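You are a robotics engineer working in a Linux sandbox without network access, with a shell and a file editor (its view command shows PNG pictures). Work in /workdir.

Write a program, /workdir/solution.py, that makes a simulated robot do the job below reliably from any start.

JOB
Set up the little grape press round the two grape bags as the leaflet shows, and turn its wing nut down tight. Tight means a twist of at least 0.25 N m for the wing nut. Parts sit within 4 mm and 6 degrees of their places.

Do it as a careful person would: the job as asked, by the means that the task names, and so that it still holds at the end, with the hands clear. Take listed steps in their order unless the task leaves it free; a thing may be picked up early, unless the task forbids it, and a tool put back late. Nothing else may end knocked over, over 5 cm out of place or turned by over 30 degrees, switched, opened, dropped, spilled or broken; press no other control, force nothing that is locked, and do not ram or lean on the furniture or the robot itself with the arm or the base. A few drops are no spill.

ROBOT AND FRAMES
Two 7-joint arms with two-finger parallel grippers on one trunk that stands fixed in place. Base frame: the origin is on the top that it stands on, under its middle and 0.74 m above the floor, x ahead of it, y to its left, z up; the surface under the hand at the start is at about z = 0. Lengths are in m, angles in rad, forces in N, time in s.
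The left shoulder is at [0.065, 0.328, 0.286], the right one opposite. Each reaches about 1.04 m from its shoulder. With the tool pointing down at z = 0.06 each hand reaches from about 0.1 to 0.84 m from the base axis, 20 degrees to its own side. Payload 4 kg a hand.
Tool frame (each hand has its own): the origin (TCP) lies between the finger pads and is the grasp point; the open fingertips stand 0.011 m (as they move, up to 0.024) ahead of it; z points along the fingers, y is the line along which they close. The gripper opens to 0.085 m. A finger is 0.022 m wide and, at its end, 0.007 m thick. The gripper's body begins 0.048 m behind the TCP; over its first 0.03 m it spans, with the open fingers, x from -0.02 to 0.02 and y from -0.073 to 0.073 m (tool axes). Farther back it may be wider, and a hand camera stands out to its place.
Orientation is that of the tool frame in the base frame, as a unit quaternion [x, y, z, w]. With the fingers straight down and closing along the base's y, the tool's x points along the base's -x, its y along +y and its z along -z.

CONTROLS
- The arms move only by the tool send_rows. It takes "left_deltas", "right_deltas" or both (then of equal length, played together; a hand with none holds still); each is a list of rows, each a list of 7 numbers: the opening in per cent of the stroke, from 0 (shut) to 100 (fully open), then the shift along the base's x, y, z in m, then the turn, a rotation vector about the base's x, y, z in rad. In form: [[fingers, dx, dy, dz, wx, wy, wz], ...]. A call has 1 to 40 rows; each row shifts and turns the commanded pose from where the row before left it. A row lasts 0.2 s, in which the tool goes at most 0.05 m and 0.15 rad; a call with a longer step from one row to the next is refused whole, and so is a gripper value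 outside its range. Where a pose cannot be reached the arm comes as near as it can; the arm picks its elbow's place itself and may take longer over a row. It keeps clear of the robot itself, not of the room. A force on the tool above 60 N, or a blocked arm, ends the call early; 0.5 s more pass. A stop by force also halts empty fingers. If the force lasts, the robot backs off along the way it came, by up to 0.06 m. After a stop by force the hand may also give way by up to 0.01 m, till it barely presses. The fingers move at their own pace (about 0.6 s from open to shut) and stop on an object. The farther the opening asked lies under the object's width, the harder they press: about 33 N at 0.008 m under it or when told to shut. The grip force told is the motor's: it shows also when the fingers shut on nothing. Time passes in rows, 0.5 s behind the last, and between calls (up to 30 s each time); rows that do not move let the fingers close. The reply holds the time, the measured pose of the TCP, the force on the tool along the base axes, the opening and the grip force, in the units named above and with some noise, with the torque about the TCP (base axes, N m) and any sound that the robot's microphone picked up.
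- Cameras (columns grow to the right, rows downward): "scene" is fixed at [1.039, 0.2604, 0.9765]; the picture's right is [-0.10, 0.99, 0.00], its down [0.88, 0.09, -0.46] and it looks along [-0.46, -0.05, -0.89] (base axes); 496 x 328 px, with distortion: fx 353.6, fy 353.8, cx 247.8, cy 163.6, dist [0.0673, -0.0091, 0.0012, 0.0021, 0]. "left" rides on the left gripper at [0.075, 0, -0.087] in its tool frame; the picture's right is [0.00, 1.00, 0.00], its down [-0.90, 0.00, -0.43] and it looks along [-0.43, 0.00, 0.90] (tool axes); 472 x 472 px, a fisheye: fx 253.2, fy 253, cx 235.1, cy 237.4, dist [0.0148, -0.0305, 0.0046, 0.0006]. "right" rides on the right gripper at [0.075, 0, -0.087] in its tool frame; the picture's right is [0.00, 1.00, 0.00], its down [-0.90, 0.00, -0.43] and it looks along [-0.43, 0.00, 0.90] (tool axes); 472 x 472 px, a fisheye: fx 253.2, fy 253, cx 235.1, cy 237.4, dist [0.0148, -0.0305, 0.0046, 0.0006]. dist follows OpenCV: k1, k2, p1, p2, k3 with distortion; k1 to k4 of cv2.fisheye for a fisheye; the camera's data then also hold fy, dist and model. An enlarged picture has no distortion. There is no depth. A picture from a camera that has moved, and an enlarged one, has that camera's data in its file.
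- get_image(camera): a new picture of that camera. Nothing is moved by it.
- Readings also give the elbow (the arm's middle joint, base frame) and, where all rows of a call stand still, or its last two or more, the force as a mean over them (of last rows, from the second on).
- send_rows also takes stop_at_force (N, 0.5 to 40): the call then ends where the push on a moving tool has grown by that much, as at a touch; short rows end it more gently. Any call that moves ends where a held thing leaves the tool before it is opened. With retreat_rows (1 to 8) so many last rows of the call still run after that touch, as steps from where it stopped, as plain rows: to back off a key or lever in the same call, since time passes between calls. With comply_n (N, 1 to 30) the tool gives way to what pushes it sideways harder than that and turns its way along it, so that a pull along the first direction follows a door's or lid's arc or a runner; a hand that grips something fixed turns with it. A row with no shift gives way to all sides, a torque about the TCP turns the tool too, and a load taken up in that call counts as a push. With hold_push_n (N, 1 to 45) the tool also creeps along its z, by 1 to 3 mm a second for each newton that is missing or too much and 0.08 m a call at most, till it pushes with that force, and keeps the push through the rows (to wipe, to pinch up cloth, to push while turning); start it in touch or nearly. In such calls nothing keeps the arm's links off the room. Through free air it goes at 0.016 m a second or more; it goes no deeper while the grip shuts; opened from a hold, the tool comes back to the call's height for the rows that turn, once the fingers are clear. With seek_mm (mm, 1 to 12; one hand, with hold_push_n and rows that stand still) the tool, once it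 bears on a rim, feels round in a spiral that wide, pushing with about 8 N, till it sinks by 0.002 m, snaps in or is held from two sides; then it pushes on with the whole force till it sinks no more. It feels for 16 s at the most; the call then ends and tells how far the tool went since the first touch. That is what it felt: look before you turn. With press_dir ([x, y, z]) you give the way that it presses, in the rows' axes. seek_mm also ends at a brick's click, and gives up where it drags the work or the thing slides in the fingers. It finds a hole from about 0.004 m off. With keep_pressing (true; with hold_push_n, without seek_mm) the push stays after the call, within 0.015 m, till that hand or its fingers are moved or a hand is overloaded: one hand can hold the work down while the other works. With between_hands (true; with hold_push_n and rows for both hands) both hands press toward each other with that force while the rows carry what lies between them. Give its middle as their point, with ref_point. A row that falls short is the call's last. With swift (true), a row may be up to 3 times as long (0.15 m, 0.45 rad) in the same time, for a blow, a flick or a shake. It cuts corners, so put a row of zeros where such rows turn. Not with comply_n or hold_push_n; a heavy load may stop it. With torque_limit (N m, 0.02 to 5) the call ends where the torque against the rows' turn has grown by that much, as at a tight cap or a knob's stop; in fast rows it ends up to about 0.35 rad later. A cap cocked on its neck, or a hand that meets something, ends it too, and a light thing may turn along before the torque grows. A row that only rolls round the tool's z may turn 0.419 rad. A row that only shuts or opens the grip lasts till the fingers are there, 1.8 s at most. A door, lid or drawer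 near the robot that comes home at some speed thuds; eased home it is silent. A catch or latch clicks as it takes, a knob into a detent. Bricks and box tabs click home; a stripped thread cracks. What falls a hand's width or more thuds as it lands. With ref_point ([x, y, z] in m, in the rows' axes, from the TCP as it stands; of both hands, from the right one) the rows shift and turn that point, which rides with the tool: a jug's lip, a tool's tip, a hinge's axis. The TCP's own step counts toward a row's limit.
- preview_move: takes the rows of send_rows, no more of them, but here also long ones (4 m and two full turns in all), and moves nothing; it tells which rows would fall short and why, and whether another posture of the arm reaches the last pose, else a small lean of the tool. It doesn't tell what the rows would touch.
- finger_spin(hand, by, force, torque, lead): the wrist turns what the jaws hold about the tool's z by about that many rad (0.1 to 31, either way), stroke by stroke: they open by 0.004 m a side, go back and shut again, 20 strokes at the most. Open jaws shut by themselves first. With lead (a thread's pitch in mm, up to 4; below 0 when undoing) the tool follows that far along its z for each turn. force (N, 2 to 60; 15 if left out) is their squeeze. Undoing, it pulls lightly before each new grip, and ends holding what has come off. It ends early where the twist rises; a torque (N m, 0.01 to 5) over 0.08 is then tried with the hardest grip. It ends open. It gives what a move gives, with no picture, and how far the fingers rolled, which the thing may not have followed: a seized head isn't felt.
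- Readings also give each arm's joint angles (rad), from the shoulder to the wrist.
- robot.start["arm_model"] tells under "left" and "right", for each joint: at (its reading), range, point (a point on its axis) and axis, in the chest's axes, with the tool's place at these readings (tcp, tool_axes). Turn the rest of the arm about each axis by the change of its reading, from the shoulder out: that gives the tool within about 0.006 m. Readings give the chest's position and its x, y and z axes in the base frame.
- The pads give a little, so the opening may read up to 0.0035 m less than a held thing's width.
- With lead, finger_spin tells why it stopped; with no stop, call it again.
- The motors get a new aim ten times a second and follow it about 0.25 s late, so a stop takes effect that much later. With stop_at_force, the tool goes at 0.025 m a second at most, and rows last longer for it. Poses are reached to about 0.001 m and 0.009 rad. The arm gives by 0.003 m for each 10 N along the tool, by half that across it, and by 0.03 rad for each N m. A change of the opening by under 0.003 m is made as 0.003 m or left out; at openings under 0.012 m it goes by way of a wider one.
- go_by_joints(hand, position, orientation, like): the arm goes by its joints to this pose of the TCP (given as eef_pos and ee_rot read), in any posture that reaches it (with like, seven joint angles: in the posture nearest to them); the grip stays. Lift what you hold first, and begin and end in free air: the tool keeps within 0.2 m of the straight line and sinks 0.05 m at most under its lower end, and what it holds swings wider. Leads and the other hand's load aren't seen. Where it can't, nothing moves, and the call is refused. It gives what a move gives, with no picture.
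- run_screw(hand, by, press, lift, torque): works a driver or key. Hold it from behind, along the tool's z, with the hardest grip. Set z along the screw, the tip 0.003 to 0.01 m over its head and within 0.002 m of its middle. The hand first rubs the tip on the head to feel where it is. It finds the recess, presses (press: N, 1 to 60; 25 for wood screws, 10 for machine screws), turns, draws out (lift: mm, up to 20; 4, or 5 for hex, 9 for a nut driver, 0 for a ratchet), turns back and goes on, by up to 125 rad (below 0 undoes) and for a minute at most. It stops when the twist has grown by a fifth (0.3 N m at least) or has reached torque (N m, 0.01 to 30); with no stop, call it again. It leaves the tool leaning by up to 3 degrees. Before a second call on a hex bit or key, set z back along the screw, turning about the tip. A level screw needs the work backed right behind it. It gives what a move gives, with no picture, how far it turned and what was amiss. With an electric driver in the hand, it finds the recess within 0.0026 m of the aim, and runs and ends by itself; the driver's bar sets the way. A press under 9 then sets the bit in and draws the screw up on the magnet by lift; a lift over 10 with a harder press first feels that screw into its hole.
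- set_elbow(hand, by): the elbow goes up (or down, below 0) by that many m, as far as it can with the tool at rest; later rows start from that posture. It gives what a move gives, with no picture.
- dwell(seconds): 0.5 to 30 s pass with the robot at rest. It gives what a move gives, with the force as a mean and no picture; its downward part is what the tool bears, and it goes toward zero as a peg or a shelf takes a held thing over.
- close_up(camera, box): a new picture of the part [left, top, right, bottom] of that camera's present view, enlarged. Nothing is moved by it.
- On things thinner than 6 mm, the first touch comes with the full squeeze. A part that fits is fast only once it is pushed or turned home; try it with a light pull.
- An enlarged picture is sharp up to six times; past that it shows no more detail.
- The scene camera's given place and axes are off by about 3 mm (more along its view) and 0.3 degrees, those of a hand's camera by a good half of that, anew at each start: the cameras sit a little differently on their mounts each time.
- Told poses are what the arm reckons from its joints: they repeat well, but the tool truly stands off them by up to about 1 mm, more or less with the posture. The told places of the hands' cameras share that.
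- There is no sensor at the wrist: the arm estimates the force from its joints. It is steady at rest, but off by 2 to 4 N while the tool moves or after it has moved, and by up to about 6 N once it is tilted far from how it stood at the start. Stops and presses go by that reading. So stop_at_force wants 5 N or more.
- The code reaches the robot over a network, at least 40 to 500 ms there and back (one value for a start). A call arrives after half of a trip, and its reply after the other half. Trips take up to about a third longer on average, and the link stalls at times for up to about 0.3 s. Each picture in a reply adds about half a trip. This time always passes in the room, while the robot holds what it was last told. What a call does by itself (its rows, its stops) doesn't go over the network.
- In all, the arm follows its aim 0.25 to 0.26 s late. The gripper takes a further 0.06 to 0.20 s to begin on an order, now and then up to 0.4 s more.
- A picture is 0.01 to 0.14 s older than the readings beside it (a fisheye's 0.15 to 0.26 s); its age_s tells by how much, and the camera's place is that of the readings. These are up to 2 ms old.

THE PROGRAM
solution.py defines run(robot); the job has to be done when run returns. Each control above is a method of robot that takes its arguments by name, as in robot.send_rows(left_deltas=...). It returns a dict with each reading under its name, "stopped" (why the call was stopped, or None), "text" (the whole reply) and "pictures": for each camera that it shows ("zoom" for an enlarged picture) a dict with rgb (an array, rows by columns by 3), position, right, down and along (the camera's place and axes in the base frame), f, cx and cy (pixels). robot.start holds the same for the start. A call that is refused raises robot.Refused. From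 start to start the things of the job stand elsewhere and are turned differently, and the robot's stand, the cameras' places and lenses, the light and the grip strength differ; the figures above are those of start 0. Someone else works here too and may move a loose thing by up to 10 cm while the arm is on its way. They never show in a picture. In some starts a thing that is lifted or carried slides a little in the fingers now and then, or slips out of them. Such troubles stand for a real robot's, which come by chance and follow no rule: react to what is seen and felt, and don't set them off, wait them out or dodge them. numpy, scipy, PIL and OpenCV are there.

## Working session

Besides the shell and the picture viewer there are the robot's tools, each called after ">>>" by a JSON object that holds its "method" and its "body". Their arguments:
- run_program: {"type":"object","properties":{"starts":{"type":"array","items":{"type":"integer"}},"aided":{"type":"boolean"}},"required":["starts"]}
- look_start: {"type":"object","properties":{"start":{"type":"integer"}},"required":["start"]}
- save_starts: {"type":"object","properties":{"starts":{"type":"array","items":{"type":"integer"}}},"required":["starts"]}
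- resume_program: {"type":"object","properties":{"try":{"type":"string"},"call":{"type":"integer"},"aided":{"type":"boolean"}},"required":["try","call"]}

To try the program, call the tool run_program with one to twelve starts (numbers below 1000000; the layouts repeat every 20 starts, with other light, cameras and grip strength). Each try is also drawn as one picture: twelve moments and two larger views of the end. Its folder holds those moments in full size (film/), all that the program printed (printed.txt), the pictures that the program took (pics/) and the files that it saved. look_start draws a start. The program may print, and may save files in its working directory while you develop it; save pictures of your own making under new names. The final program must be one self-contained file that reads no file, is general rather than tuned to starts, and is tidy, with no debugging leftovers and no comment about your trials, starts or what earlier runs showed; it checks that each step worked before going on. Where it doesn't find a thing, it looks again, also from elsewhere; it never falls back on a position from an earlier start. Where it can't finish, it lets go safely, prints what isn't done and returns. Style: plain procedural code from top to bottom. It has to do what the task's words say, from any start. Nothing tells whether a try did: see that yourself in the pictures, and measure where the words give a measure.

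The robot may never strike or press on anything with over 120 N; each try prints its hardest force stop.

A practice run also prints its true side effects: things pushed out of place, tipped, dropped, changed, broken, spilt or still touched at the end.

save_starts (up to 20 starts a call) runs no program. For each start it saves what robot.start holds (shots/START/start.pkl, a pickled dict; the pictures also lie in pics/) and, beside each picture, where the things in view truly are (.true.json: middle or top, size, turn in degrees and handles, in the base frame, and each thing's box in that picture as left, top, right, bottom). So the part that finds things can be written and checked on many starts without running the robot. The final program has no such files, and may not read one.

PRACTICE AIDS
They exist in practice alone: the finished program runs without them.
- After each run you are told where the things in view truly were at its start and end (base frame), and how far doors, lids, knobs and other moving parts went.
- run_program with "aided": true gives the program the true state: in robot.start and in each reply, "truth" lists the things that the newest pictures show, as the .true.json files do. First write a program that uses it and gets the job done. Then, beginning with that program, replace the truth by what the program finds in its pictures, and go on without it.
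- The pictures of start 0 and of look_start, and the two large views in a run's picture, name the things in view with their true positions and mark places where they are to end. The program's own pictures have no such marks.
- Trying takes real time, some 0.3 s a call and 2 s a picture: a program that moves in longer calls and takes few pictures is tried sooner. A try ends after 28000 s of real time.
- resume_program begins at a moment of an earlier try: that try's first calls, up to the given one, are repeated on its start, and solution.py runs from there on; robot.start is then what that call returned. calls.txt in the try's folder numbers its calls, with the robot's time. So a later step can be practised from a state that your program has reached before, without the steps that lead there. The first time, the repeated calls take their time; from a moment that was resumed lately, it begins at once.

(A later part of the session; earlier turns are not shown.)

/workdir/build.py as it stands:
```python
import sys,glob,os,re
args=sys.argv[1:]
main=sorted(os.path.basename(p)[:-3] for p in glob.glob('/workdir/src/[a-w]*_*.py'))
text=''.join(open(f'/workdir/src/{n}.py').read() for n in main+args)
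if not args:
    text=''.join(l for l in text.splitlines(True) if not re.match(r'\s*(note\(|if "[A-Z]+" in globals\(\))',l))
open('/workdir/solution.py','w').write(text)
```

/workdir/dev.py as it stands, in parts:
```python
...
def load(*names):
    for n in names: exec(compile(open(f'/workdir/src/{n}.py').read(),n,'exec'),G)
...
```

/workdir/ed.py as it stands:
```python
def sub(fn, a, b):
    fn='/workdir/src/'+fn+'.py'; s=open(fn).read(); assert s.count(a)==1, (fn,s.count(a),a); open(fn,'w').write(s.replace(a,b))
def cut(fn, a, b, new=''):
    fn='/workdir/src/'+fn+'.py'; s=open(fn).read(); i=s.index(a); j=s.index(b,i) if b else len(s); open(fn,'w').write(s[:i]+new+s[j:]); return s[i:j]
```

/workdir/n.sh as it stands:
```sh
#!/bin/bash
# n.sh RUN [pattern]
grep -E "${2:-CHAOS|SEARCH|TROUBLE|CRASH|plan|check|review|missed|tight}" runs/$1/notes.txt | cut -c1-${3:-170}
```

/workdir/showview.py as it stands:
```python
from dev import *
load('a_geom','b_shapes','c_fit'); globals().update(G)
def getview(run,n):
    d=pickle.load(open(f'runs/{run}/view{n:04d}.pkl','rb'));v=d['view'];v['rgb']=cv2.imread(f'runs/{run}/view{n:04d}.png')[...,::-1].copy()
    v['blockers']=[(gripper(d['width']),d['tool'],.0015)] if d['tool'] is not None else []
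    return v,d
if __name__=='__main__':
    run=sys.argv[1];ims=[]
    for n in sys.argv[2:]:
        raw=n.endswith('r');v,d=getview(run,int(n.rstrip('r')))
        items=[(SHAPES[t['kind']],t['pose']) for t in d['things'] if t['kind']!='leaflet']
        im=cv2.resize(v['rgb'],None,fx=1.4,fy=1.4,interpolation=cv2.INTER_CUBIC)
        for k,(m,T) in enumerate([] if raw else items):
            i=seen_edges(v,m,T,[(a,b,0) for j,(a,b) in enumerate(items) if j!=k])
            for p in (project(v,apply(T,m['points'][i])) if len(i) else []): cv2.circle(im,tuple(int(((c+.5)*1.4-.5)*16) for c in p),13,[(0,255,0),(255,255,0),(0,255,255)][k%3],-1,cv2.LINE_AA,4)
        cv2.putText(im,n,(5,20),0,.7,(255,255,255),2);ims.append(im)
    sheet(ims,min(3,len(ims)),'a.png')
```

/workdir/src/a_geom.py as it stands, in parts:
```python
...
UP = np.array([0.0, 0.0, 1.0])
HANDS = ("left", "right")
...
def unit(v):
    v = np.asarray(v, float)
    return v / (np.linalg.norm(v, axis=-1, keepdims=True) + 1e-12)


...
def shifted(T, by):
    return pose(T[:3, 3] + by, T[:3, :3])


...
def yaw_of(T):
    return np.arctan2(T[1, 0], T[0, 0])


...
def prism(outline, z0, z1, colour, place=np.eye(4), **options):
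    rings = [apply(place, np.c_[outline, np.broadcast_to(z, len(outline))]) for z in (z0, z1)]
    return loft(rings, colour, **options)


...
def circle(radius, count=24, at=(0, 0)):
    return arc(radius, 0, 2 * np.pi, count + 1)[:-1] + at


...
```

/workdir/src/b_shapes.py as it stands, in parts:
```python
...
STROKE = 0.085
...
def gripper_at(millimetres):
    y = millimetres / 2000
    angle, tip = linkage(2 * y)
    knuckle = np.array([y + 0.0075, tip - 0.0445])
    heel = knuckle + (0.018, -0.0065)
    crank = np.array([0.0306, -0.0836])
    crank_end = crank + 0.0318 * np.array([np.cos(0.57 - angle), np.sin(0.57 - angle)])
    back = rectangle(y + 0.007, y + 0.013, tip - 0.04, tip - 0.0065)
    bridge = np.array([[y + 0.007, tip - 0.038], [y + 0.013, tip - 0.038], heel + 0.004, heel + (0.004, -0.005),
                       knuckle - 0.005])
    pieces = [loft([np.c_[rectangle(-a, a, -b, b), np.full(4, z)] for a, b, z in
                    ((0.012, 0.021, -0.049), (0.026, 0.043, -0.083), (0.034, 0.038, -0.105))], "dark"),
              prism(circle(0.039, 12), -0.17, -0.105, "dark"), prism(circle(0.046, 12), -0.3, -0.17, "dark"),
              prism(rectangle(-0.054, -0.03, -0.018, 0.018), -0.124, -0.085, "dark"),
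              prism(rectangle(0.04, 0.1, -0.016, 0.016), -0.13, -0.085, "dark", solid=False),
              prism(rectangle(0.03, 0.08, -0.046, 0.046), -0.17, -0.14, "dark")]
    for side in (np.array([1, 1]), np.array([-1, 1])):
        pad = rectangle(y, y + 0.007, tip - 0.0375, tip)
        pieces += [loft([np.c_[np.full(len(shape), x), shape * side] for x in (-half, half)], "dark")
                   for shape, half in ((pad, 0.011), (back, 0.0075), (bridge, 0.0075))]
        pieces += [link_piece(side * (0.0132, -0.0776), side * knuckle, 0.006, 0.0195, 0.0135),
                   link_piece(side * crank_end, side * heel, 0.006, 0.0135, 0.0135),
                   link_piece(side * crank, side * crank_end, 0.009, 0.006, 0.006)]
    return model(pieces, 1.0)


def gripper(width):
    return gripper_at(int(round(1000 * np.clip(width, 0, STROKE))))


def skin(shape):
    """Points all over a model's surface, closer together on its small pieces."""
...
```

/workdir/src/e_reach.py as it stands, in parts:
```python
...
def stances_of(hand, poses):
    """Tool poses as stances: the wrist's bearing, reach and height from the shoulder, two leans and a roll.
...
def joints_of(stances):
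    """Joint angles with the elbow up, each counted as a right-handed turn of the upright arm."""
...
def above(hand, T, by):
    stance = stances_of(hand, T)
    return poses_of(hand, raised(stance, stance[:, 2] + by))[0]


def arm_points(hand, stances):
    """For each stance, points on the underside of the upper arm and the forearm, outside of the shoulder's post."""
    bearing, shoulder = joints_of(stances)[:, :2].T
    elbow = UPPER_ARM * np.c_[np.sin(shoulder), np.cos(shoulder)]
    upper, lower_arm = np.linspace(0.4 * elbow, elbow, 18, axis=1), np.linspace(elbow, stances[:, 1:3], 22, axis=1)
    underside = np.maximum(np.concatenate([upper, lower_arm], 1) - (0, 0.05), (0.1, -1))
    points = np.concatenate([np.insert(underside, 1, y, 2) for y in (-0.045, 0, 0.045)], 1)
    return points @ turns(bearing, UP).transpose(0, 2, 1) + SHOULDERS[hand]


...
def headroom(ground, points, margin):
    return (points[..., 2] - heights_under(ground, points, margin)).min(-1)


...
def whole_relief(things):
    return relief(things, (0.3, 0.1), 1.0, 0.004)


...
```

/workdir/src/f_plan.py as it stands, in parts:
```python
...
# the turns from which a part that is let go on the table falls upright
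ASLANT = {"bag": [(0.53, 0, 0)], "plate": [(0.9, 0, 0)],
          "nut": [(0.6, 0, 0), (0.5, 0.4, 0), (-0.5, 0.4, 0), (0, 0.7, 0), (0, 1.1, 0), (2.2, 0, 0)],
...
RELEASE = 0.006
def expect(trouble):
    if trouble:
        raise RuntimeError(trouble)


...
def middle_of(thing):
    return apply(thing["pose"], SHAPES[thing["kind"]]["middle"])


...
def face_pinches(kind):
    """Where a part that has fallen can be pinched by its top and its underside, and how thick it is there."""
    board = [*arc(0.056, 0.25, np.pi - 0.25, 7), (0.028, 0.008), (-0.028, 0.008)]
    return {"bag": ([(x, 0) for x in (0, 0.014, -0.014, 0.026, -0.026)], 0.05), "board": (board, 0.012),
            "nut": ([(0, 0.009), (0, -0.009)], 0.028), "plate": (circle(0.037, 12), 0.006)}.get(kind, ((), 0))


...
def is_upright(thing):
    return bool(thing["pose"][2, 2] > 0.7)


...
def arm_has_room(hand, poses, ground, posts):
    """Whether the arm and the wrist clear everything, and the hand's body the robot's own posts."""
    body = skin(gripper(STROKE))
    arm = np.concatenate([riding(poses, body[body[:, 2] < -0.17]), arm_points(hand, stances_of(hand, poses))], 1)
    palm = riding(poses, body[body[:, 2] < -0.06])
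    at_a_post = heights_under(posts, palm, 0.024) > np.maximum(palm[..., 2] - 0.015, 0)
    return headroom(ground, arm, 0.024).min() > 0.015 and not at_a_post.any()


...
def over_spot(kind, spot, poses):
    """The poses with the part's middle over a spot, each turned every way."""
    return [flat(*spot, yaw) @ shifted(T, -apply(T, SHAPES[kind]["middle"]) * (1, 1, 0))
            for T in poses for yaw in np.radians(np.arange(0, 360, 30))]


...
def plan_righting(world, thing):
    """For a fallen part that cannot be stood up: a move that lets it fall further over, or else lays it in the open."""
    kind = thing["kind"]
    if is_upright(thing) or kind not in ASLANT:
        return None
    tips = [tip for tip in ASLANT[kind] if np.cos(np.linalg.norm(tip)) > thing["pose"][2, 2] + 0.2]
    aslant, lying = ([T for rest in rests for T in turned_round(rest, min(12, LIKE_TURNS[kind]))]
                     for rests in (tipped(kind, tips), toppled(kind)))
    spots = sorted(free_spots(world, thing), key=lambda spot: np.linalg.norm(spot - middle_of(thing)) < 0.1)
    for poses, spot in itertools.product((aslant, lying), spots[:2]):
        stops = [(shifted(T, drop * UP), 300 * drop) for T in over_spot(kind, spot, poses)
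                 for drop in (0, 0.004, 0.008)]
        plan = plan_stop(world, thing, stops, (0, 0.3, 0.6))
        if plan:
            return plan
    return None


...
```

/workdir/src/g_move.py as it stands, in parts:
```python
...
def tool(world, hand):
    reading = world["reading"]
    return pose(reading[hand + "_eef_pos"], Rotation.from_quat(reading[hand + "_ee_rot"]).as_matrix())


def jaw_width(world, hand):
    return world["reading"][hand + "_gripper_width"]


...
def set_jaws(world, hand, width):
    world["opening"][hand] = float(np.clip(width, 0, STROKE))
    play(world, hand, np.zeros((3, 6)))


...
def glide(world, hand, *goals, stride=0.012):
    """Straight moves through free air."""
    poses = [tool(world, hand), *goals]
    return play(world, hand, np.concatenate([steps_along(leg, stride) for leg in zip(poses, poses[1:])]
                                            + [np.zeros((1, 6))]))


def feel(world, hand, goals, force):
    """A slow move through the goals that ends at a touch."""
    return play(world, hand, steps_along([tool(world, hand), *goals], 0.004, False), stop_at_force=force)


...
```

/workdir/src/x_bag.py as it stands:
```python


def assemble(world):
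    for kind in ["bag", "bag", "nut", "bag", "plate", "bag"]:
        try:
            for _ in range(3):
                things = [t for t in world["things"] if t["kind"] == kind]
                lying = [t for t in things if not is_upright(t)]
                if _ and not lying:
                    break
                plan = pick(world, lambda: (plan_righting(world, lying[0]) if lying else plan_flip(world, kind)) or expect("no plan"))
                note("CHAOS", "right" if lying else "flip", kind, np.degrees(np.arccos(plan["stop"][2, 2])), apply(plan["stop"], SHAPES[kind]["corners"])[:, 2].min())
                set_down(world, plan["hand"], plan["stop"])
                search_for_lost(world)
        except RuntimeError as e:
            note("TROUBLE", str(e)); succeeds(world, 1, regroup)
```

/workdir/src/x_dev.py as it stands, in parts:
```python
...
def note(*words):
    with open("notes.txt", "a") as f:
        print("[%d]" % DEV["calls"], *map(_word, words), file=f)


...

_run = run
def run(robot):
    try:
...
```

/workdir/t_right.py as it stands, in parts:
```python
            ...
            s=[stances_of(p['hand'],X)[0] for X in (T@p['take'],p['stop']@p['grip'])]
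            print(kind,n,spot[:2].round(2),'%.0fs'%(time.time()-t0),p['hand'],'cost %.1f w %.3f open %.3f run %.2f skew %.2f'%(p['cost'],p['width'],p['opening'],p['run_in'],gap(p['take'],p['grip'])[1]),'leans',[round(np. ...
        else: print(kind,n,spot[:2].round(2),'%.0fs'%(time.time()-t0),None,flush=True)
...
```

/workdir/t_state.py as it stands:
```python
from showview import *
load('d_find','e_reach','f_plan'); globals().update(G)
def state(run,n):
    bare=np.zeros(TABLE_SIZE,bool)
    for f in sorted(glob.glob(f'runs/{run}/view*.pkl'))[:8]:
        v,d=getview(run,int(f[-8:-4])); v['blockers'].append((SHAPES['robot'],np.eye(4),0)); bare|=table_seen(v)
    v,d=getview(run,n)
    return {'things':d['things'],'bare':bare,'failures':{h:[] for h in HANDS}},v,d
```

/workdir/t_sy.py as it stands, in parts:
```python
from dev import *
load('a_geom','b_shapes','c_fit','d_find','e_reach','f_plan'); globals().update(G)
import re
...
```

```bash
cd /workdir; for r in 041_start157 041_start161; do ./n.sh $r "CHAOS|SEARCH|TROUBLE|missed|set down|SOUND" 150; echo; done
```

```text
[48] CHAOS flip bag 57.296 0.002
[53] set down [-0.515, 0.134, -0.491] None
[65] SEARCH bag 0.94 [0.49, 0.126, 0.019] 85 [([0.49, 0.127, 0.02], 149.0, 96), ([0.603, 0.619, 0.025], -81.0, 0)]
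[77] CHAOS right bag 30.367 0.008
[82] set down [-0.145, -0.047, -0.054] None
[92] SEARCH bag 0.94 [0.372, -0.073, 0.019] 85 [([0.374, -0.072, 0.02], 0.0, 96), ([0.603, 0.619, 0.025], -81.0, 0)]
[101] CHAOS right bag 30.367 0.008
[106] set down [0.237, -0.375, -0.187] None
[119] SEARCH bag 0.95 [0.506, 0.159, 0.02] 83 [([0.506, 0.159, 0.02], 155.0, 96), ([0.603, 0.619, 0.025], -81.0, 0)]
[130] CHAOS right bag 30.367 0.008
[135] set down [-0.289, -0.479, -0.63] None
[145] SEARCH bag 0.94 [0.371, -0.07, 0.019] 85 [([0.373, -0.069, 0.02], 1.0, 96), ([0.603, 0.619, 0.025], -81.0, 0)]
[154] CHAOS right bag 30.367 0.008
[159] set down [-0.575, 0.517, 0.373] None
[173] SEARCH bag 0.93 [0.51, 0.175, 0.02] 84 [([0.51, 0.175, 0.02], 148.0, 96), ([0.603, 0.619, 0.025], -81.0, 0)]
[184] CHAOS right bag 30.367 0.008
[189] set down [-0.407, -0.076, 0.447] None
[199] SEARCH bag 0.94 [0.372, -0.072, 0.02] 85 [([0.373, -0.071, 0.02], 0.0, 96), ([0.603, 0.619, 0.025], -81.0, 0)]
[210] CHAOS flip nut 63.025 0.012
[214] set down [0.642, 0.151, -1.109] None
[224] SEARCH nut 0.9 [0.504, 0.182, 0.016] 1 [([0.505, 0.182, 0.017], 4.0, 0)]
[233] CHAOS right bag 30.367 0.008
[237] set down [0.08, 0.0, 0.173] None
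[247] SEARCH bag 0.93 [0.513, 0.424, 0.019] 84 [([0.513, 0.425, 0.02], 34.0, 96), ([0.603, 0.619, 0.025], -81.0, 0)]
[256] CHAOS right bag 30.367 0.008
[260] set down [-0.424, -0.101, -0.336] None
[272] SEARCH bag 0.94 [0.355, -0.063, 0.02] 84 [([0.356, -0.062, 0.02], -57.0, 96), ([0.603, 0.619, 0.025], -81.0, 0)]
[283] CHAOS right bag 30.367 0.008
[286] set down [-0.202, 0.311, -0.139] None
[296] SEARCH bag 0.94 [0.512, 0.43, 0.019] 84 [([0.512, 0.43, 0.02], 34.0, 96), ([0.603, 0.619, 0.025], -81.0, 0)]
[305] CHAOS flip plate 105.997 0.002
[309] set down [0.051, 0.153, -0.756] None
[321] SEARCH plate 0.8 [0.377, -0.054, 0.014] 178 []
[332] CHAOS right plate 51.566 0.0
[336] set down [-1.401, -0.059, 1.596] None
[346] SEARCH plate 0.84 [0.402, 0.529, 0.013] 0 [([0.403, 0.529, 0.013], 98.0, 0)]
[355] CHAOS right bag 30.367 0.008
[359] set down [-0.228, -0.228, 0.199] None
[371] SEARCH bag 0.92 [0.337, -0.077, 0.019] 84 [([0.338, -0.076, 0.02], -62.0, 96), ([0.603, 0.619, 0.025], -81.0, 0)]
[382] CHAOS right bag 30.367 0.008
[385] set down [-0.319, 0.481, -0.385] None
[396] SEARCH bag 0.93 [0.492, 0.424, 0.019] 85 [([0.492, 0.424, 0.02], -26.0, 96), ([0.603, 0.619, 0.025], -81.0, 0)]
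[405] CHAOS right bag 30.367 0.008
[408] set down [-0.243, -0.593, -0.667] None
[419] SEARCH bag 0.94 [0.355, -0.061, 0.021] 84 [([0.356, -0.06, 0.02], -59.0, 96), ([0.603, 0.619, 0.025], -81.0, 0)]

[47] CHAOS flip bag 57.296 0.002
[50] set down [0.403, -0.138, 0.226] None
[62] SEARCH bag 0.93 [0.37, -0.101, 0.019] 89 [([0.371, -0.1, 0.02], -28.0, 89), ([0.536, 0.329, 0.025], 130.0, 0)]
[72] CHAOS right bag 30.367 0.008
[76] set down [0.044, -0.303, 0.073] None
[86] SEARCH bag 0.91 [0.223, 0.079, 0.02] 84 [([0.224, 0.079, 0.02], -130.0, 97), ([0.536, 0.329, 0.025], 130.0, 0)]
[95] CHAOS right bag 30.367 0.008
[100] set down [-0.607, 0.662, -0.438] None
[110] SEARCH bag 0.94 [0.354, -0.066, 0.019] 89 [([0.354, -0.065, 0.02], 50.0, 89), ([0.536, 0.329, 0.025], 130.0, 0)]
[121] CHAOS right bag 30.367 0.008
[125] set down [-0.034, -0.342, 0.149] None
[136] SEARCH bag 0.9 [0.231, 0.04, 0.019] 82 [([0.232, 0.04, 0.02], -35.0, 97), ([0.536, 0.329, 0.025], 130.0, 0)]
[145] CHAOS right bag 30.367 0.008
[150] set down [-0.456, 0.715, -0.491] None
[160] SEARCH bag 0.93 [0.351, -0.066, 0.019] 90 [([0.352, -0.066, 0.02], 68.0, 89), ([0.536, 0.329, 0.025], 130.0, 0)]
[171] CHAOS right bag 30.367 0.008
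[175] set down [0.61, 0.411, 0.518] None
[187] SEARCH bag 0.91 [0.222, 0.078, 0.02] 83 [([0.223, 0.078, 0.02], -127.0, 97), ([0.536, 0.329, 0.025], 130.0, 0)]
[199] CHAOS flip nut 63.025 0.012
[203] set down [-0.268, -0.175, 0.623] None
[216] SEARCH nut 0.88 [0.399, -0.069, 0.017] 0 [([0.4, -0.068, 0.017], 167.0, 0)]
[227] CHAOS right bag 30.367 0.008
[231] set down [-0.33, -0.732, -0.627] None
[241] SEARCH bag 0.94 [0.4, 0.324, 0.02] 90 [([0.4, 0.325, 0.02], 51.0, 89), ([0.536, 0.329, 0.025], 130.0, 0)]
[250] CHAOS right bag 30.367 0.008
[255] set down [-0.308, 0.12, 0.049] None
[267] SEARCH bag 0.91 [0.221, 0.076, 0.02] 82 [([0.222, 0.076, 0.02], -126.0, 97), ([0.536, 0.329, 0.025], 130.0, 0)]
[278] CHAOS right bag 30.367 0.008
[283] set down [-0.167, -0.277, -0.729] None
[293] SEARCH bag 0.94 [0.407, 0.317, 0.019] 88 [([0.407, 0.318, 0.02], 56.0, 89), ([0.536, 0.329, 0.025], 130.0, 0)]
[302] CHAOS flip plate 105.997 0.025
[307] set down [-0.012, 0.208, 10.885] stopped in row 18 (left hand): the force
[319] SEARCH plate 0.84 [0.241, 0.151, 0.013] 1 [([0.242, 0.152, 0.013], 45.0, 0)]
[330] CHAOS right bag 30.367 0.008
[334] set down [-0.294, -0.022, 0.364] None
[346] SEARCH bag 0.87 [0.215, 0.062, 0.02] 83 [([0.216, 0.062, 0.02], -124.0, 97), ([0.536, 0.329, 0.025], 130.0, 0)]
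[357] CHAOS right bag 30.367 0.008
[359] TROUBLE stopped in row 5 (left hand): the arm was blocked (upper arm on something outside); the commanded pose is now the measured one
[361] TROUBLE stopped in row 12 (left hand): the arm was blocked (upper arm on something outside); the commanded pose is now the measured one  [0.461,
[366] set down [0.096, 0.175, 31.353] stopped in row 8 (left hand): the force 
[367] TROUBLE the bag cannot be set down there  [0.419, 0.278, 0.112]
[371] set down [4.683, 4.594, 37.849] stopped in row 12 (left hand): the force
```

```bash
cd /workdir && sed -n '80,88p' runs/041_start157/calls.txt | cut -c1-260; ./n.sh 041_start157 "." 200 | sed -n '/^\[65\]/,/^\[83\]/p' | grep -v "joints\|posture"; ./n.sh 041_start161 "." 220 | sed -n '/^\[346\]/,/^\[361\]/p'; cat src/x_twist.py | head -20
```

```text
80 257.2 s set_elbow
81 257.4 s close_up
82 260.4 s send_rows
83 261.9 s send_rows
84 266.8 s send_rows
85 269.3 s send_rows
86 273.0 s send_rows
87 273.2 s close_up
88 278.3 s send_rows
[65] SEARCH bag 0.94 [0.49, 0.126, 0.019] 85 [([0.49, 0.127, 0.02], 149.0, 96), ([0.603, 0.619, 0.025], -81.0, 0)]
[65] plan bag right 4.8 [0.477, 0.105, 0.019] 0.08 [0.817, 0.597, 0.058, -0.089, 0.023, 1.786] True
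[70] locate bag 1.0 136 1 1.822
[72] locate bag 1.0 136 1 0.958
[75] grip 0.05 41.0 [0.0, 0.007]
[77] load bag 0.98 0 1 [-0.303, 0.705] [-0.376, -0.597, -0.138] [0.331, 1.13, 0.189] w 0.05
[77] CHAOS right bag 30.367 0.008
[81] load bag 0.97 0 1 [-1.301, 0.974] [-1.232, 0.272, -0.695] [0.015, 0.323, -0.037] w 0.05
[82] set down [-0.145, -0.047, -0.054] None
[92] SEARCH bag 0.94 [0.372, -0.073, 0.019] 85 [([0.374, -0.072, 0.02], 0.0, 96), ([0.603, 0.619, 0.025], -81.0, 0)]
[92] plan bag right 4.8 [0.372, -0.048, 0.019] 0.08 [0.719, 0.432, 0.058, -0.085, 0.04, -0.722] True
[94] locate bag 1.0 136 1 1.241
[96] locate bag 1.0 136 1 0.672
[99] grip 0.05 40.8 [0.001, 0.006]
[101] load bag 0.98 0 1 [-0.818, 0.639] [-0.789, 0.078, -0.442] [0.545, 0.212, 0.087] w 0.05
[101] CHAOS right bag 30.367 0.008
[105] load bag 0.99 0 1 [0.773, -0.421] [0.705, -0.893, 0.439] [-0.304, -0.593, -0.187] w 0.05
[106] set down [0.237, -0.375, -0.187] None
[119] SEARCH bag 0.95 [0.506, 0.159, 0.02] 83 [([0.506, 0.159, 0.02], 155.0, 96), ([0.603, 0.619, 0.025], -81.0, 0)]
[119] plan bag right 4.8 [0.496, 0.137, 0.019] 0.08 [0.832, 0.621, 0.057, -0.121, 0.041, 1.884] True
[123] locate bag 1.0 136 1 2.361
[125] locate bag 0.97 136 1 0.899
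[128] grip 0.05 40.8 [0.001, 0.004]
[130] load bag 0.99 0 1 [-0.707, 0.653] [-0.689, -0.852, -0.372] [0.99, 1.077, 0.055] w 0.05
[130] CHAOS right bag 30.367 0.008
[134] load bag 0.98 0 1 [-1.107, 1.247] [-1.143, 0.209, -0.645] [0.43, 0.649, 0.13] w 0.05
[135] set down [-0.289, -0.479, -0.63] None
[145] SEARCH bag 0.94 [0.371, -0.07, 0.019] 85 [([0.373, -0.069, 0.02], 1.0, 96), ([0.603, 0.619, 0.025], -81.0, 0)]
[145] plan bag right 4.8 [0.371, -0.045, 0.02] 0.08 [0.739, 0.431, 0.058, -0.095, 0.067, -0.727] True
[147] locate bag 1.0 136 1 2.187
[149] locate bag 0.95 136 1 0.311
[152] grip 0.05 40.8 [0.0, 0.004]
[154] load bag 0.92 0 1 [-0.414, 0.449] [-0.412, 0.04, -0.18] [0.138, 0.283, 0.5] w 0.05
[154] CHAOS right bag 30.367 0.008
[158] load bag 0.92 0 1 [1.306, 0.214] [1.019, -0.719, 0.538] [0.112, -1.137, 0.128] w 0.05
[159] set down [-0.575, 0.517, 0.373] None
[173] SEARCH bag 0.93 [0.51, 0.175, 0.02] 84 [([0.51, 0.175, 0.02], 148.0, 96), ([0.603, 0.619, 0.025], -81.0, 0)]
[173] plan bag right 4.8 [0.497, 0.154, 0.019] 0.08 [0.855, 0.642, 0.058, -0.101, 0.044, 1.73] True
[177] locate bag 1.0 136 1 2.186
[179] locate bag 1.0 136 1 0.595
[182] grip 0.05 41.0 [0.001, 0.001]
[184] load bag 0.98 0 1 [-0.75, 0.157] [-0.636, -1.002, -0.443] [0.744, 0.946, -0.148] w 0.05
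[184] CHAOS right bag 30.367 0.008
[188] load bag 0.99 0 1 [-1.487, 1.075] [-1.419, 0.06, -0.813] [0.229, 0.829, 0.073] w 0.05
[189] set down [-0.407, -0.076, 0.447] None
[199] SEARCH bag 0.94 [0.372, -0.072, 0.02] 85 [([0.373, -0.071, 0.02], 0.0, 96), ([0.603, 0.619, 0.025], -81.0, 0)]
[199] plan nut left 6.0 [0.27, 0.75, 0.0] 0.054 [1.107, 0.469, 0.053, 0.0, 0.0, 0.856] True
[203] locate nut 1.0 222 2 0.993
[205] locate nut 1.0 222 2 0.448
[208] grip 0.034 40.7 [0.001, 0.003]
[210] load nut 1.0 0 1 [-0.378, 1.511] [-0.251, 0.331, -0.059] [0.168, 0.4, -0.191] w 0.034
[210] CHAOS flip nut 63.025 0.012
[213] load nut 1.0 0 1 [0.115, 0.157] [0.091, -0.286, 0.088] [-0.344, -0.253, -0.16] w 0.034
[214] set down [0.642, 0.151, -1.109] None
[224] SEARCH nut 0.9 [0.504, 0.182, 0.016] 1 [([0.505, 0.182, 0.017], 4.0, 0)]
[224] plan bag left 5.3 [0.372, -0.047, 0.019] 0.07 [-0.897, 0.479, 0.059, -0.084, 0.039, 0.89] True
[226] locate bag 1.0 135 1 2.206
[228] locate bag 0.93 136 1 0.722
[231] grip 0.05 40.7 [0.001, 0.002]
[233] load bag 0.95 0 1 [-0.245, -0.459] [-0.142, -0.273, -0.178] [-0.561, -0.187, 0.449] w 0.05
[233] CHAOS right bag 30.367 0.008
[236] load bag 0.96 0 1 [0.459, -0.171] [0.386, -0.362, 0.243] [0.133, -2.21, -0.162] w 0.05
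[237] set down [0.08, 0.0, 0.173] None
[247] SEARCH bag 0.93 [0.513, 0.424, 0.019] 84 [([0.513, 0.425, 0.02], 34.0, 96), ([0.603, 0.619, 0.025], -81.0, 0)]
[247] plan bag left 4.8 [0.499, 0.445, 0.02] 0.08 [0.273, 0.453, 0.059, -0.1, 0.084, 0.315] True
[249] locate bag 1.0 135 1 2.523
[251] locate bag 0.98 136 1 0.658
[254] grip 0.05 40.5 [0.0, 0.005]
[256] load bag 0.95 0 1 [0.454, 0.655] [0.237, 0.243, 0.352] [0.434, 0.399, -0.261] w 0.05
[256] CHAOS right bag 30.367 0.008
[259] load bag 0.96 0 1 [-0.248, -0.119] [-0.175, -0.337, -0.154] [0.489, 0.758, 0.012] w 0.05
[260] set down [-0.424, -0.101, -0.336] None
[272] SEARCH bag 0.94 [0.355, -0.063, 0.02] 84 [([0.356, -0.062, 0.02], -57.0, 96), ([0.603, 0.619, 0.025], -81.0, 0)]
[272] plan bag left 5.4 [0.376, -0.049, 0.019] 0.08 [-0.852, 0.483, 0.059, -0.109, 0.044, -0.14] True
[276] locate bag 1.0 135 1 2.112
[278] locate bag 0.98 136 1 1.021
[281] grip 0.05 40.8 [0.001, 0.003]
[283] load bag 0.96 0 1 [-0.001, 0.216] [-0.049, -0.268, 0.025] [0.103, -0.5, 0.883] w 0.05
[283] CHAOS right bag 30.367 0.008
[285] load bag 0.95 0 1 [0.494, 0.436] [0.333, -0.173, 0.319] [-0.257, -5.013, -0.676] w 0.05
[286] set down [-0.202, 0.311, -0.139] None
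[296] SEARCH bag 0.94 [0.512, 0.43, 0.019] 84 [([0.512, 0.43, 0.02], 34.0, 96), ([0.603, 0.619, 0.025], -81.0, 0)]
[296] plan plate left 6.7 [0.234, -0.081, 0.0] 0.056 [-1.212, 0.64, -0.002, 0.0, 0.628, -0.096] True
[298] locate plate 0.96 343 2 2.016
[300] locate plate 0.96 321 2 0.341
[303] grip 0.036 40.6 [0.001, 0.006]
[305] load plate 0.98 0 1 [-0.075, 0.818] [-0.261, 0.092, 0.132] [-0.114, 0.082, 0.053] w 0.036
[305] CHAOS flip plate 105.997 0.002
[308] load plate 0.99 0 1 [-0.076, 0.566] [-0.215, 0.071, 0.095] [0.087, -0.455, -0.096] w 0.036
[309] set down [0.051, 0.153, -0.756] None
[321] SEARCH plate 0.8 [0.377, -0.054, 0.014] 178 []
[321] plan plate left 16.3 [0.377, -0.054, 0.027] 0.036 [-1.366, 0.629, -0.066, 0.946, 0.018, 0.663] True
[325] locate plate 0.91 210 1 1.48
[327] locate plate 0.9 179 1 0.249
[330] grip 0.011 40.4 [0.004, 0.021]
[332] load plate 0.6 0 30 [-2.972, 14.727] [-10.142, 2.63, 9.01] [0.281, 13.194, -0.341] w 0.006
[332] CHAOS right plate 51.566 0.0
[335] load plate 0.51 0 30 [-4.252, 15.334] [-11.728, 0.348, 8.532] [-0.076, -17.631, -1.348] w 0.006
[336] set down [-1.401, -0.059, 1.596] None
[346] SEARCH plate 0.84 [0.402, 0.529, 0.013] 0 [([0.403, 0.529, 0.013], 98.0, 0)]
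[346] plan bag left 4.8 [0.498, 0.45, 0.019] 0.08 [0.266, 0.428, 0.058, -0.1, 0.004, 0.337] True
[348] locate bag 1.0 135 1 1.215
[350] locate bag 0.99 136 1 1.165
[353] grip 0.05 41.0 [0.001, 0.006]
[355] load bag 0.96 0 1 [-0.427, -0.014] [-0.341, -0.24, -0.252] [0.251, -0.738, 0.302] w 0.05
[355] CHAOS right bag 30.367 0.008
[358] load bag 0.98 0 1 [0.377, -0.258] [0.38, -0.275, 0.218] [0.299, 0.494, -0.058] w 0.05
[359] set down [-0.228, -0.228, 0.199] None
[371] SEARCH bag 0.92 [0.337, -0.077, 0.019] 84 [([0.338, -0.076, 0.02], -62.0, 96), ([0.603, 0.619, 0.025], -81.0, 0)]
[371] plan bag left 5.9 [0.358, -0.065, 0.019] 0.08 [-0.889, 0.464, 0.059, -0.11, -0.102, -0.19] True
[375] locate bag 1.0 138 1 1.823
[377] locate bag 0.99 136 1 0.938
[380] grip 0.05 40.9 [0.001, 0.009]
[382] load bag 0.91 0 1 [0.009, 0.915] [-0.13, -1.024, 0.059] [0.79, -0.661, 0.214] w 0.05
[382] CHAOS right bag 30.367 0.008
[384] load bag 0.91 0 1 [0.022, 0.687] [-0.087, 0.28, 0.061] [0.349, -0.199, -0.038] w 0.05
[385] set down [-0.319, 0.481, -0.385] None
[396] SEARCH bag 0.93 [0.492, 0.424, 0.019] 85 [([0.492, 0.424, 0.02], -26.0, 96), ([0.603, 0.619, 0.025], -81.0, 0)]
[396] plan bag left 4.9 [0.502, 0.446, 0.019] 0.08 [0.225, 0.482, 0.058, -0.089, 0.008, -0.667] True
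[398] locate bag 1.0 136 1 1.094
[400] locate bag 1.0 139 1 1.402
[403] grip 0.05 41.0 [0.0, 0.005]
[405] load bag 1.0 0 1 [0.202, 0.801] [0.071, 0.155, 0.104] [-0.264, -0.774, -0.02] w 0.05
[405] CHAOS right bag 30.367 0.008
[407] load bag 1.0 0 1 [-0.025, 0.629] [-0.087, 0.099, -0.017] [-0.036, -0.088, -0.032] w 0.05
[408] set down [-0.243, -0.593, -0.667] None
[419] SEARCH bag 0.94 [0.355, -0.061, 0.021] 84 [([0.356, -0.06, 0.02], -59.0, 96), ([0.603, 0.619, 0.025], -81.0, 0)]
[346] SEARCH bag 0.87 [0.215, 0.062, 0.02] 83 [([0.216, 0.062, 0.02], -124.0, 97), ([0.536, 0.329, 0.025], 130.0, 0)]
[346] plan bag left 12.6 [0.195, 0.076, 0.019] 0.062 [-0.952, 0.258, 0.061, -0.116, 0.059, 1.922] True
[347] joints right [0.881, -0.027, -0.888, 0.023, -0.007, -0.002, -0.005]
[348] posture [0.888, -0.032, -0.88, 0.026, -0.022, -0.004, 0.011]
[349] joints left [0.21, 0.013, -0.243, -0.007, 0.127, 0.002, -0.133]
[349] posture [0.212, 0.014, -0.243, -0.008, 0.123, 0.003, -0.128]
[350] locate bag 0.99 142 1 2.086
[352] locate bag 0.99 136 1 0.976
[355] grip 0.05 19.7 [0.001, 0.008]
[357] load bag 0.98 0 1 [-0.527, 0.54] [-0.493, -0.047, -0.318] [0.263, 0.162, -0.425] w 0.05
[357] CHAOS right bag 30.367 0.008
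[359] TROUBLE stopped in row 5 (left hand): the arm was blocked (upper arm on something outside); the commanded pose is now the measured one
[361] TROUBLE stopped in row 12 (left hand): the arm was blocked (upper arm on something outside); the commanded pose is now the measured one  [0.461, 0.303, 0.094]


def screw_down(world, hand, nut):
    robot = world["robot"]
    for _ in range(70):
        if roll_of(hand, tool(world, hand)) < -1.35 or not holds(world, hand):
            release(world, hand)
            regrip_nut(world, hand, nut)
        if nut["pose"][2, 3] < NUT_SEAT + 0.0012:
            break
        T = tool(world, hand)
        rows = np.tile([0, 0, 0, 0, 0, -0.12], (min(40, int((roll_of(hand, T) + 1.6) / 0.12) + 1), 1))
        stop = play(world, hand, rows, ref_point=(T[:3, :3] @ nut["held"][:3, 3] * (1, 1, 0)).tolist(), torque_limit=0.35, hold_push_n=6)
        nut["pose"] = tool(world, hand) @ nut["held"]
        note("turn", round(roll_of(hand, tool(world, hand)) - roll_of(hand, T), 3), nut["pose"][:3, 3] * 1000, world["reading"][hand + "_wrist_torque"], stop and stop[:70])
    recent = []
    for k in range(130):
        if roll_of(hand, tool(world, hand)) < -1.5:
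            release(world, hand)
            regrip_nut(world, hand, nut)
```

```bash
cd /workdir && cat > src/x_rel.py <<'EOF'


def run(robot):
    hand = "right"
    world = {"robot": robot, "reading": robot.start, "opening": {"left": STROKE, "right": 0}, "mounts": dict.fromkeys(HANDS, np.eye(4))}
    def show(tag):
        r = robot.get_image(camera=hand)
        b = min([t for t in r["truth"] if "bag" in t["name"]], key=lambda t: np.linalg.norm(np.array(t["centre"]) - tool(world, hand)[:3, 3]))
        c = robot.close_up(camera=hand, box=[130, 130, 340, 340])["pictures"]["zoom"]["rgb"]
        cv2.imwrite("rel_%s.png" % tag, c[..., ::-1])
        print(tag, b["centre"], b["yaw"], b.get("tilt"), "tcp", tool(world, hand)[:3, 3].round(3), "w", jaw_width(world, hand), world["reading"]["stopped"])
    world["reading"] = robot.dwell(seconds=0.5)
    print(tool(world, hand).round(2)); show("0")
    back = -tool(world, hand)[:3, 2]
    set_jaws(world, hand, 0.056); show("1")
    for k in range(3):
        feel(world, hand, [shifted(tool(world, hand), 0.008 * unit(back * (1, 1, 0)))], 10); show("2%d" % k)
    for k in range(2):
        feel(world, hand, [shifted(tool(world, hand), 0.015 * back)], 10); show("3%d" % k)
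EOF
python build.py x_dev x_rel
```

```text
(no output)
```

>>> {"method": "resume_program", "body": {"try": "041_start157", "call": 82, "aided": true}}

```text
start 157: the program ran to its end; ended at 274 s after 21 calls; force stops 0; side effects: grape pan is still touched; grape pan does not stay where it was left; picture: runs/042_start157/film.png
truly, at the start (base frame, m): press pan middle [0.393, 0.305, 0.105], turned 88.0 degrees; basket half middle [0.228, 0.054, 0.05], turned -5.0 degrees; staple middle [0.58, 0.258, 0.033], turned -180.0 degrees; grape bag middle [0.412, 0.052, 0.025], turned -24.0 degrees; press board middle [0.462, -0.135, 0.015], turned 80.0 degrees; press block middle [0.571, 0.053, 0.011], turned 10.0 degrees; press block middle [0.579, -0.012, 0.011], turned -150.0 degrees; basket half middle [0.259, 0.569, 0.05], turned 84.0 degrees; staple middle [0.58, 0.342, 0.033], turned -180.0 degrees; grape bag middle [0.603, 0.619, 0.025], turned -81.0 degrees; press board middle [0.443, 0.686, 0.015], turned 161.0 degrees; press block middle [0.49, 0.542, 0.011], turned -146.0 degrees; press block middle [0.375, 0.59, 0.011], turned -160.0 degrees; thrust plate middle [0.236, -0.082, 0.013], turned 98.0 degrees; wing nut middle [0.271, 0.75, 0.017], turned 113.0 degrees; leaflet middle [0.071, 0.618, 0.133], turned 89.0 degrees
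truly, at the end (base frame, m): press pan middle [0.394, 0.314, 0.11], turned 88.0 degrees; basket half middle [0.228, 0.054, 0.05], turned -5.0 degrees; staple middle [0.58, 0.258, 0.033], turned -180.0 degrees; grape bag middle [0.374, -0.071, 0.02], turned 1.0 degrees; press board middle [0.462, -0.135, 0.015], turned 80.0 degrees; press block middle [0.571, 0.053, 0.011], turned 10.0 degrees; press block middle [0.579, -0.012, 0.011], turned -150.0 degrees; basket half middle [0.259, 0.569, 0.05], turned 84.0 degrees; staple middle [0.58, 0.342, 0.033], turned -180.0 degrees; grape bag middle [0.603, 0.619, 0.025], turned -81.0 degrees; press board middle [0.443, 0.686, 0.015], turned 161.0 degrees; press block middle [0.49, 0.542, 0.011], turned -146.0 degrees; press block middle [0.375, 0.59, 0.011], turned -160.0 degrees; thrust plate middle [0.236, -0.082, 0.013], turned 98.0 degrees; wing nut middle [0.271, 0.75, 0.017], turned 113.0 degrees; leaflet middle [0.071, 0.618, 0.133], turned 89.0 degrees
[[ 1.   -0.01 -0.03  0.37]
 [-0.03 -0.5  -0.86 -0.04]
 [-0.01  0.87 -0.5   0.04]
 [ 0.    0.    0.    1.  ]]
0 [0.373, -0.052, 0.038] 0.0 150 tcp [ 0.37 -0.04  0.04] w 0.05 None
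1 [0.374, -0.071, 0.02] 1.0 96 tcp [ 0.37 -0.04  0.04] w 0.0564 None
20 [0.374, -0.071, 0.02] 1.0 96 tcp [ 0.37 -0.03  0.04] w 0.0564 None
21 [0.374, -0.071, 0.02] 1.0 96 tcp [ 0.37 -0.03  0.04] w 0.0564 None
22 [0.374, -0.071, 0.02] 1.0 96 tcp [ 0.38 -0.02  0.04] w 0.0564 None
30 [0.374, -0.071, 0.02] 1.0 96 tcp [ 0.38 -0.    0.05] w 0.0564 None
31 [0.374, -0.071, 0.02] 1.0 96 tcp [0.37 0.01 0.06] w 0.0564 None
```

```bash
cd /workdir && cat > t_161.py <<'EOF'
from t_state import *
world,v,d=state('041_start161',348-2)
bag=[t for t in world['things'] if t['kind']=='bag' and np.linalg.norm(middle_of(t)[:2]-(0.215,0.062))<0.3]
_,_,d=state('041_start161',350); world['things']=d['things']
thing=[t for t in d['things'] if t['kind']=='bag' and not is_upright(t)][0]
p=plan_righting(world,thing); goal=p['stop']@p['grip']; s=stances_of(p['hand'],goal)[0]
print(p['hand'],goal[:3,3].round(3),goal[:3,2].round(2),s.round(2),joints_of(s[None]).round(2))
leaf=[t for t in d['things'] if t['kind']=='leaflet']; print(middle_of(leaf[0]).round(3),np.degrees(yaw_of(leaf[0]['pose'])))
g=whole_relief(leaf); print([headroom(g,arm_points('left',s[None]),m).round(3) for m in (.024,.04,.06,.08,.1)])
EOF
ls runs/041_start161/view034*.pkl | tr '\n' ' '; python t_161.py; grep -n "^35[7-9]\|^36[0-2]" runs/041_start161/calls.txt; ls runs/041_start161/film | tr '\n' ' '
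```

```text
runs/041_start161/view0341.pkl runs/041_start161/view0343.pkl runs/041_start161/view0346.pkl left [0.443 0.28  0.047] [-0.86  0.1  -0.5 ] [-0.13  0.65 -0.08 -1.04  0.06 -1.5 ] [[-0.13  1.31 -0.    0.93 -0.    1.95  1.51]]
[0.389 0.483 0.132] 42.68754935415698
[array([0.079]), array([0.05]), array([0.016]), array([0.016]), array([0.016])]
357:357 1106.8 s close_up
358:358 1115.8 s send_rows
359:359 1118.0 s send_rows
360:360 1119.4 s dwell
361:361 1123.3 s send_rows
362:362 1124.6 s dwell
00_0s.png 01_38s.png 02_91s.png 03_133s.png 04_211s.png 05_264s.png 06_374s.png 07_472s.png 08_653s.png 09_826s.png 10_1088s.png 11_1169s.png 
```

View /workdir/runs/041_start161/film.png

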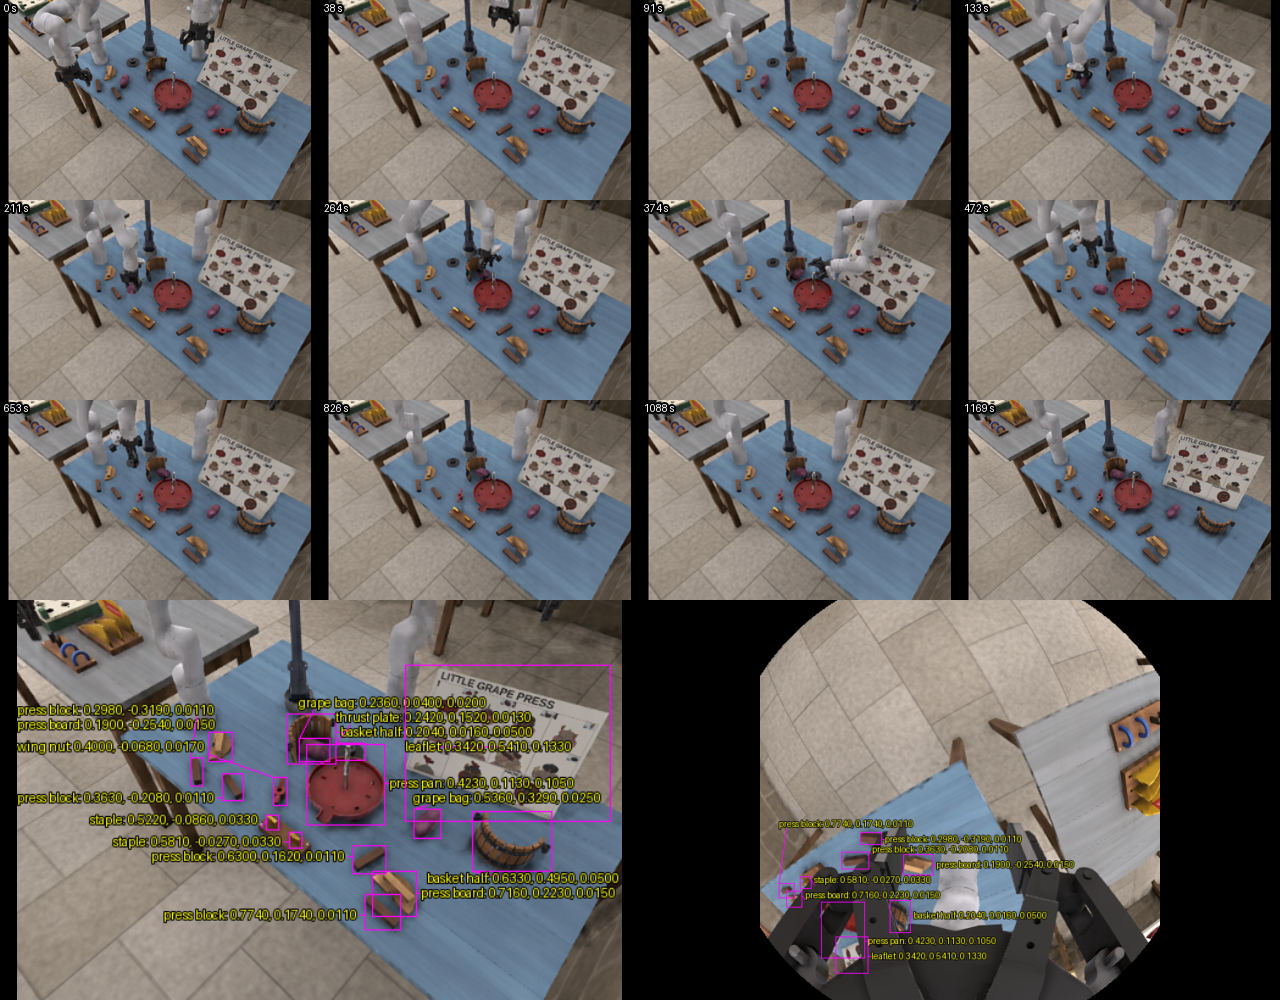

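```bash
cd /workdir && python - <<'EOF'
from ed import *
sub('e_reach','''    """For each stance, points on the underside of the upper arm and the forearm, outside of the shoulder's post."""''',
'''    """For each stance, points on the underside of the upper arm and the forearm, outside of the shoulder's post.

    With a leaning hand the elbow may wander sideways, so the arm counts as wider."""''')
sub('e_reach','''    points = np.concatenate([np.insert(underside, 1, y, 2) for y in (-0.045, 0, 0.045)], 1)
''','''    points = np.concatenate([np.insert(underside, 1, y, 2) for y in (-1, -0.5, 0, 0.5, 1)], 1)
    points[..., 1] *= 0.045 + 0.12 * np.maximum(np.hypot(stances[:, 3:4], stances[:, 4:5]) - 0.4, 0)
''')
sub('b_shapes','prism(circle(0.046, 12), -0.3, -0.17, "dark")','prism(circle(0.046, 12), -0.36, -0.17, "dark")')
sub('f_plan','''    """Whether the arm and the wrist clear everything, and the hand's body the robot's own posts."""
    body = skin(gripper(STROKE))
''','''    """Whether the arm and the wrist clear everything, and the hand's body the robot's own posts, also drawn back."""
    body, poses = skin(gripper(STROKE)), np.r_[poses, [shifted(T, T[:3, 2] * (-0.06, -0.06, -0.02)) for T in poses]]
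''')
sub('f_plan','''    return {"bag": ([(x, 0) for x in (0, 0.014, -0.014, 0.026, -0.026)], 0.05), "board": (board, 0.012),''',
'''    return {"bag": ([(x, y) for x in (0, 0.012, -0.012) for y in (0.009, -0.009)], 0.05), "board": (board, 0.012),''')
sub('f_plan','"bag": [(0.53, 0, 0)]','"bag": [(0.58, 0, 0)]')
sub('f_plan','''        stops = [(shifted(T, drop * UP), 300 * drop) for T in over_spot(kind, spot, poses)
                 for drop in (0, 0.004, 0.008)]
''','''        stops = [(shifted(T, drop * UP), 1500 * drop) for T in over_spot(kind, spot, poses) for drop in (0, 0.008)]
''')
sub('x_dev','_run = run\n','''_release = release
def release(world, hand, retreat=()):
    if len(retreat) and np.abs(retreat[0]).max() > 0 and "STEPWISE" in globals():
        def show(tag):
            r = world["robot"].get_image(camera=hand)
            b = min(r["truth"], key=lambda t: np.linalg.norm(np.array(t["centre"]) - tool(world, hand)[:3, 3]))
            note("CHAOS step", tag, b["centre"], b.get("tilt"), tool(world, hand)[:3, 3], jaw_width(world, hand))
        show("held"); load = world["load"]
        set_jaws(world, hand, max(jaw_width(world, hand), load["width"]) + RELEASE); show("open")
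        world["load"] = None
        for shift in retreat:
            feel(world, hand, [shifted(tool(world, hand), shift)], 10); show("moved")
        return expect(glide(world, hand, above(hand, tool(world, hand), 0.08)))
    _release(world, hand, retreat)


_run = run
''')
s=open('src/x_bag.py').read().replace('["bag", "bag", "nut", "bag", "plate", "bag"]','["bag", "bag"]').replace('def assemble','STEPWISE = 1\ndef assemble'); open('src/x_bag.py','w').write(s)
EOF
sed -i "s/'drop %.3f'%apply(p\['stop'\],SHAPES\[kind\]\['corners'\])\[:,2\].min(),flush=True)/'drop %.3f'%apply(p['stop'],SHAPES[kind]['corners'])[:,2].min(),'tip past middle %.4f'%(linkage(p['width'])[1]-apply(inv(p['grip']),SHAPES[kind]['middle'])[2]),flush=True)/" t_right.py
python t_right.py 037_start160 40 2 bag nut > v/r1.txt & python t_right.py 037_start160 40 3 bag board plate > v/r2.txt; wait; cat v/r1.txt v/r2.txt; python build.py x_dev x_c3 x_bag
```

```text
bag 0 [ 0.23 -0.1 ] 3s left cost 3.1 w 0.050 open 0.062 run 0.00 skew 0.00 leans [0, 57] tilt 33 drop 0.000 tip past middle -0.0050
bag 0 [0.42 0.4 ] 5s left cost 12.7 w 0.050 open 0.062 run 0.00 skew 0.30 leans [17, 57] tilt 33 drop 0.000 tip past middle -0.0080
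bag 0 [0.61 0.17] 6s left cost 2.7 w 0.050 open 0.070 run 0.00 skew 0.00 leans [0, 57] tilt 33 drop 0.000 tip past middle -0.0050
nut 0 [ 0.18 -0.11] 2s left cost 3.1 w 0.028 open 0.048 run 0.00 skew 0.00 leans [6, 56] tilt 34 drop 0.000 tip past middle -0.0050
nut 0 [ 0.18 -0.12] 2s left cost 3.1 w 0.028 open 0.048 run 0.00 skew 0.00 leans [6, 56] tilt 34 drop 0.000 tip past middle -0.0050
nut 0 [0.12 0.04] 2s left cost 3.9 w 0.028 open 0.048 run 0.00 skew 0.00 leans [6, 56] tilt 34 drop 0.000 tip past middle -0.0050
nut 1 [ 0.43 -0.13] 4s left cost 14.9 w 0.034 open 0.054 run 0.00 skew 0.00 leans [6, 54] tilt 126 drop 0.008 tip past middle 0.0037
nut 1 [0.24 0.13] 3s left cost 14.7 w 0.034 open 0.054 run 0.00 skew 0.00 leans [12, 55] tilt 126 drop 0.008 tip past middle 0.0037
nut 1 [0.45 0.33] 2s left cost 14.9 w 0.034 open 0.054 run 0.00 skew 0.00 leans [6, 54] tilt 126 drop 0.008 tip past middle 0.0037
bag 0 [ 0.46 -0.08] 7s left cost 3.1 w 0.050 open 0.062 run 0.00 skew 0.00 leans [0, 57] tilt 33 drop 0.000 tip past middle -0.0050
bag 0 [0.65 0.22] 3s left cost 2.7 w 0.050 open 0.070 run 0.00 skew 0.00 leans [0, 57] tilt 33 drop 0.000 tip past middle -0.0050
bag 0 [0.2  0.29] 8s right cost 4.3 w 0.050 open 0.070 run 0.00 skew 0.00 leans [0, 57] tilt 33 drop 0.000 tip past middle -0.0050
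board 0 [0.69 0.29] 7s left cost 18.8 w 0.012 open 0.042 run 0.03 skew 0.60 leans [56, 42] tilt 49 drop 0.000 tip past middle -0.0232
board 0 [ 0.46 -0.07] 8s left cost 20.2 w 0.012 open 0.042 run 0.03 skew 0.60 leans [56, 43] tilt 49 drop 0.000 tip past middle -0.0171
board 0 [0.28 0.07] 6s left cost 19.2 w 0.012 open 0.042 run 0.03 skew 0.60 leans [56, 44] tilt 49 drop 0.000 tip past middle -0.0214
plate 0 [ 0.44 -0.13] 30s right cost 16.9 w 0.006 open 0.036 run 0.03 skew 0.60 leans [56, 38] tilt 52 drop 0.000 tip past middle -0.0330
plate 0 [0.12 0.07] 19s left cost 17.2 w 0.006 open 0.036 run 0.03 skew 0.60 leans [56, 38] tilt 52 drop 0.000 tip past middle -0.0330
plate 0 [0.22 0.24] 19s left cost 16.9 w 0.006 open 0.036 run 0.03 skew 0.60 leans [56, 38] tilt 52 drop 0.000 tip past middle -0.0330
```

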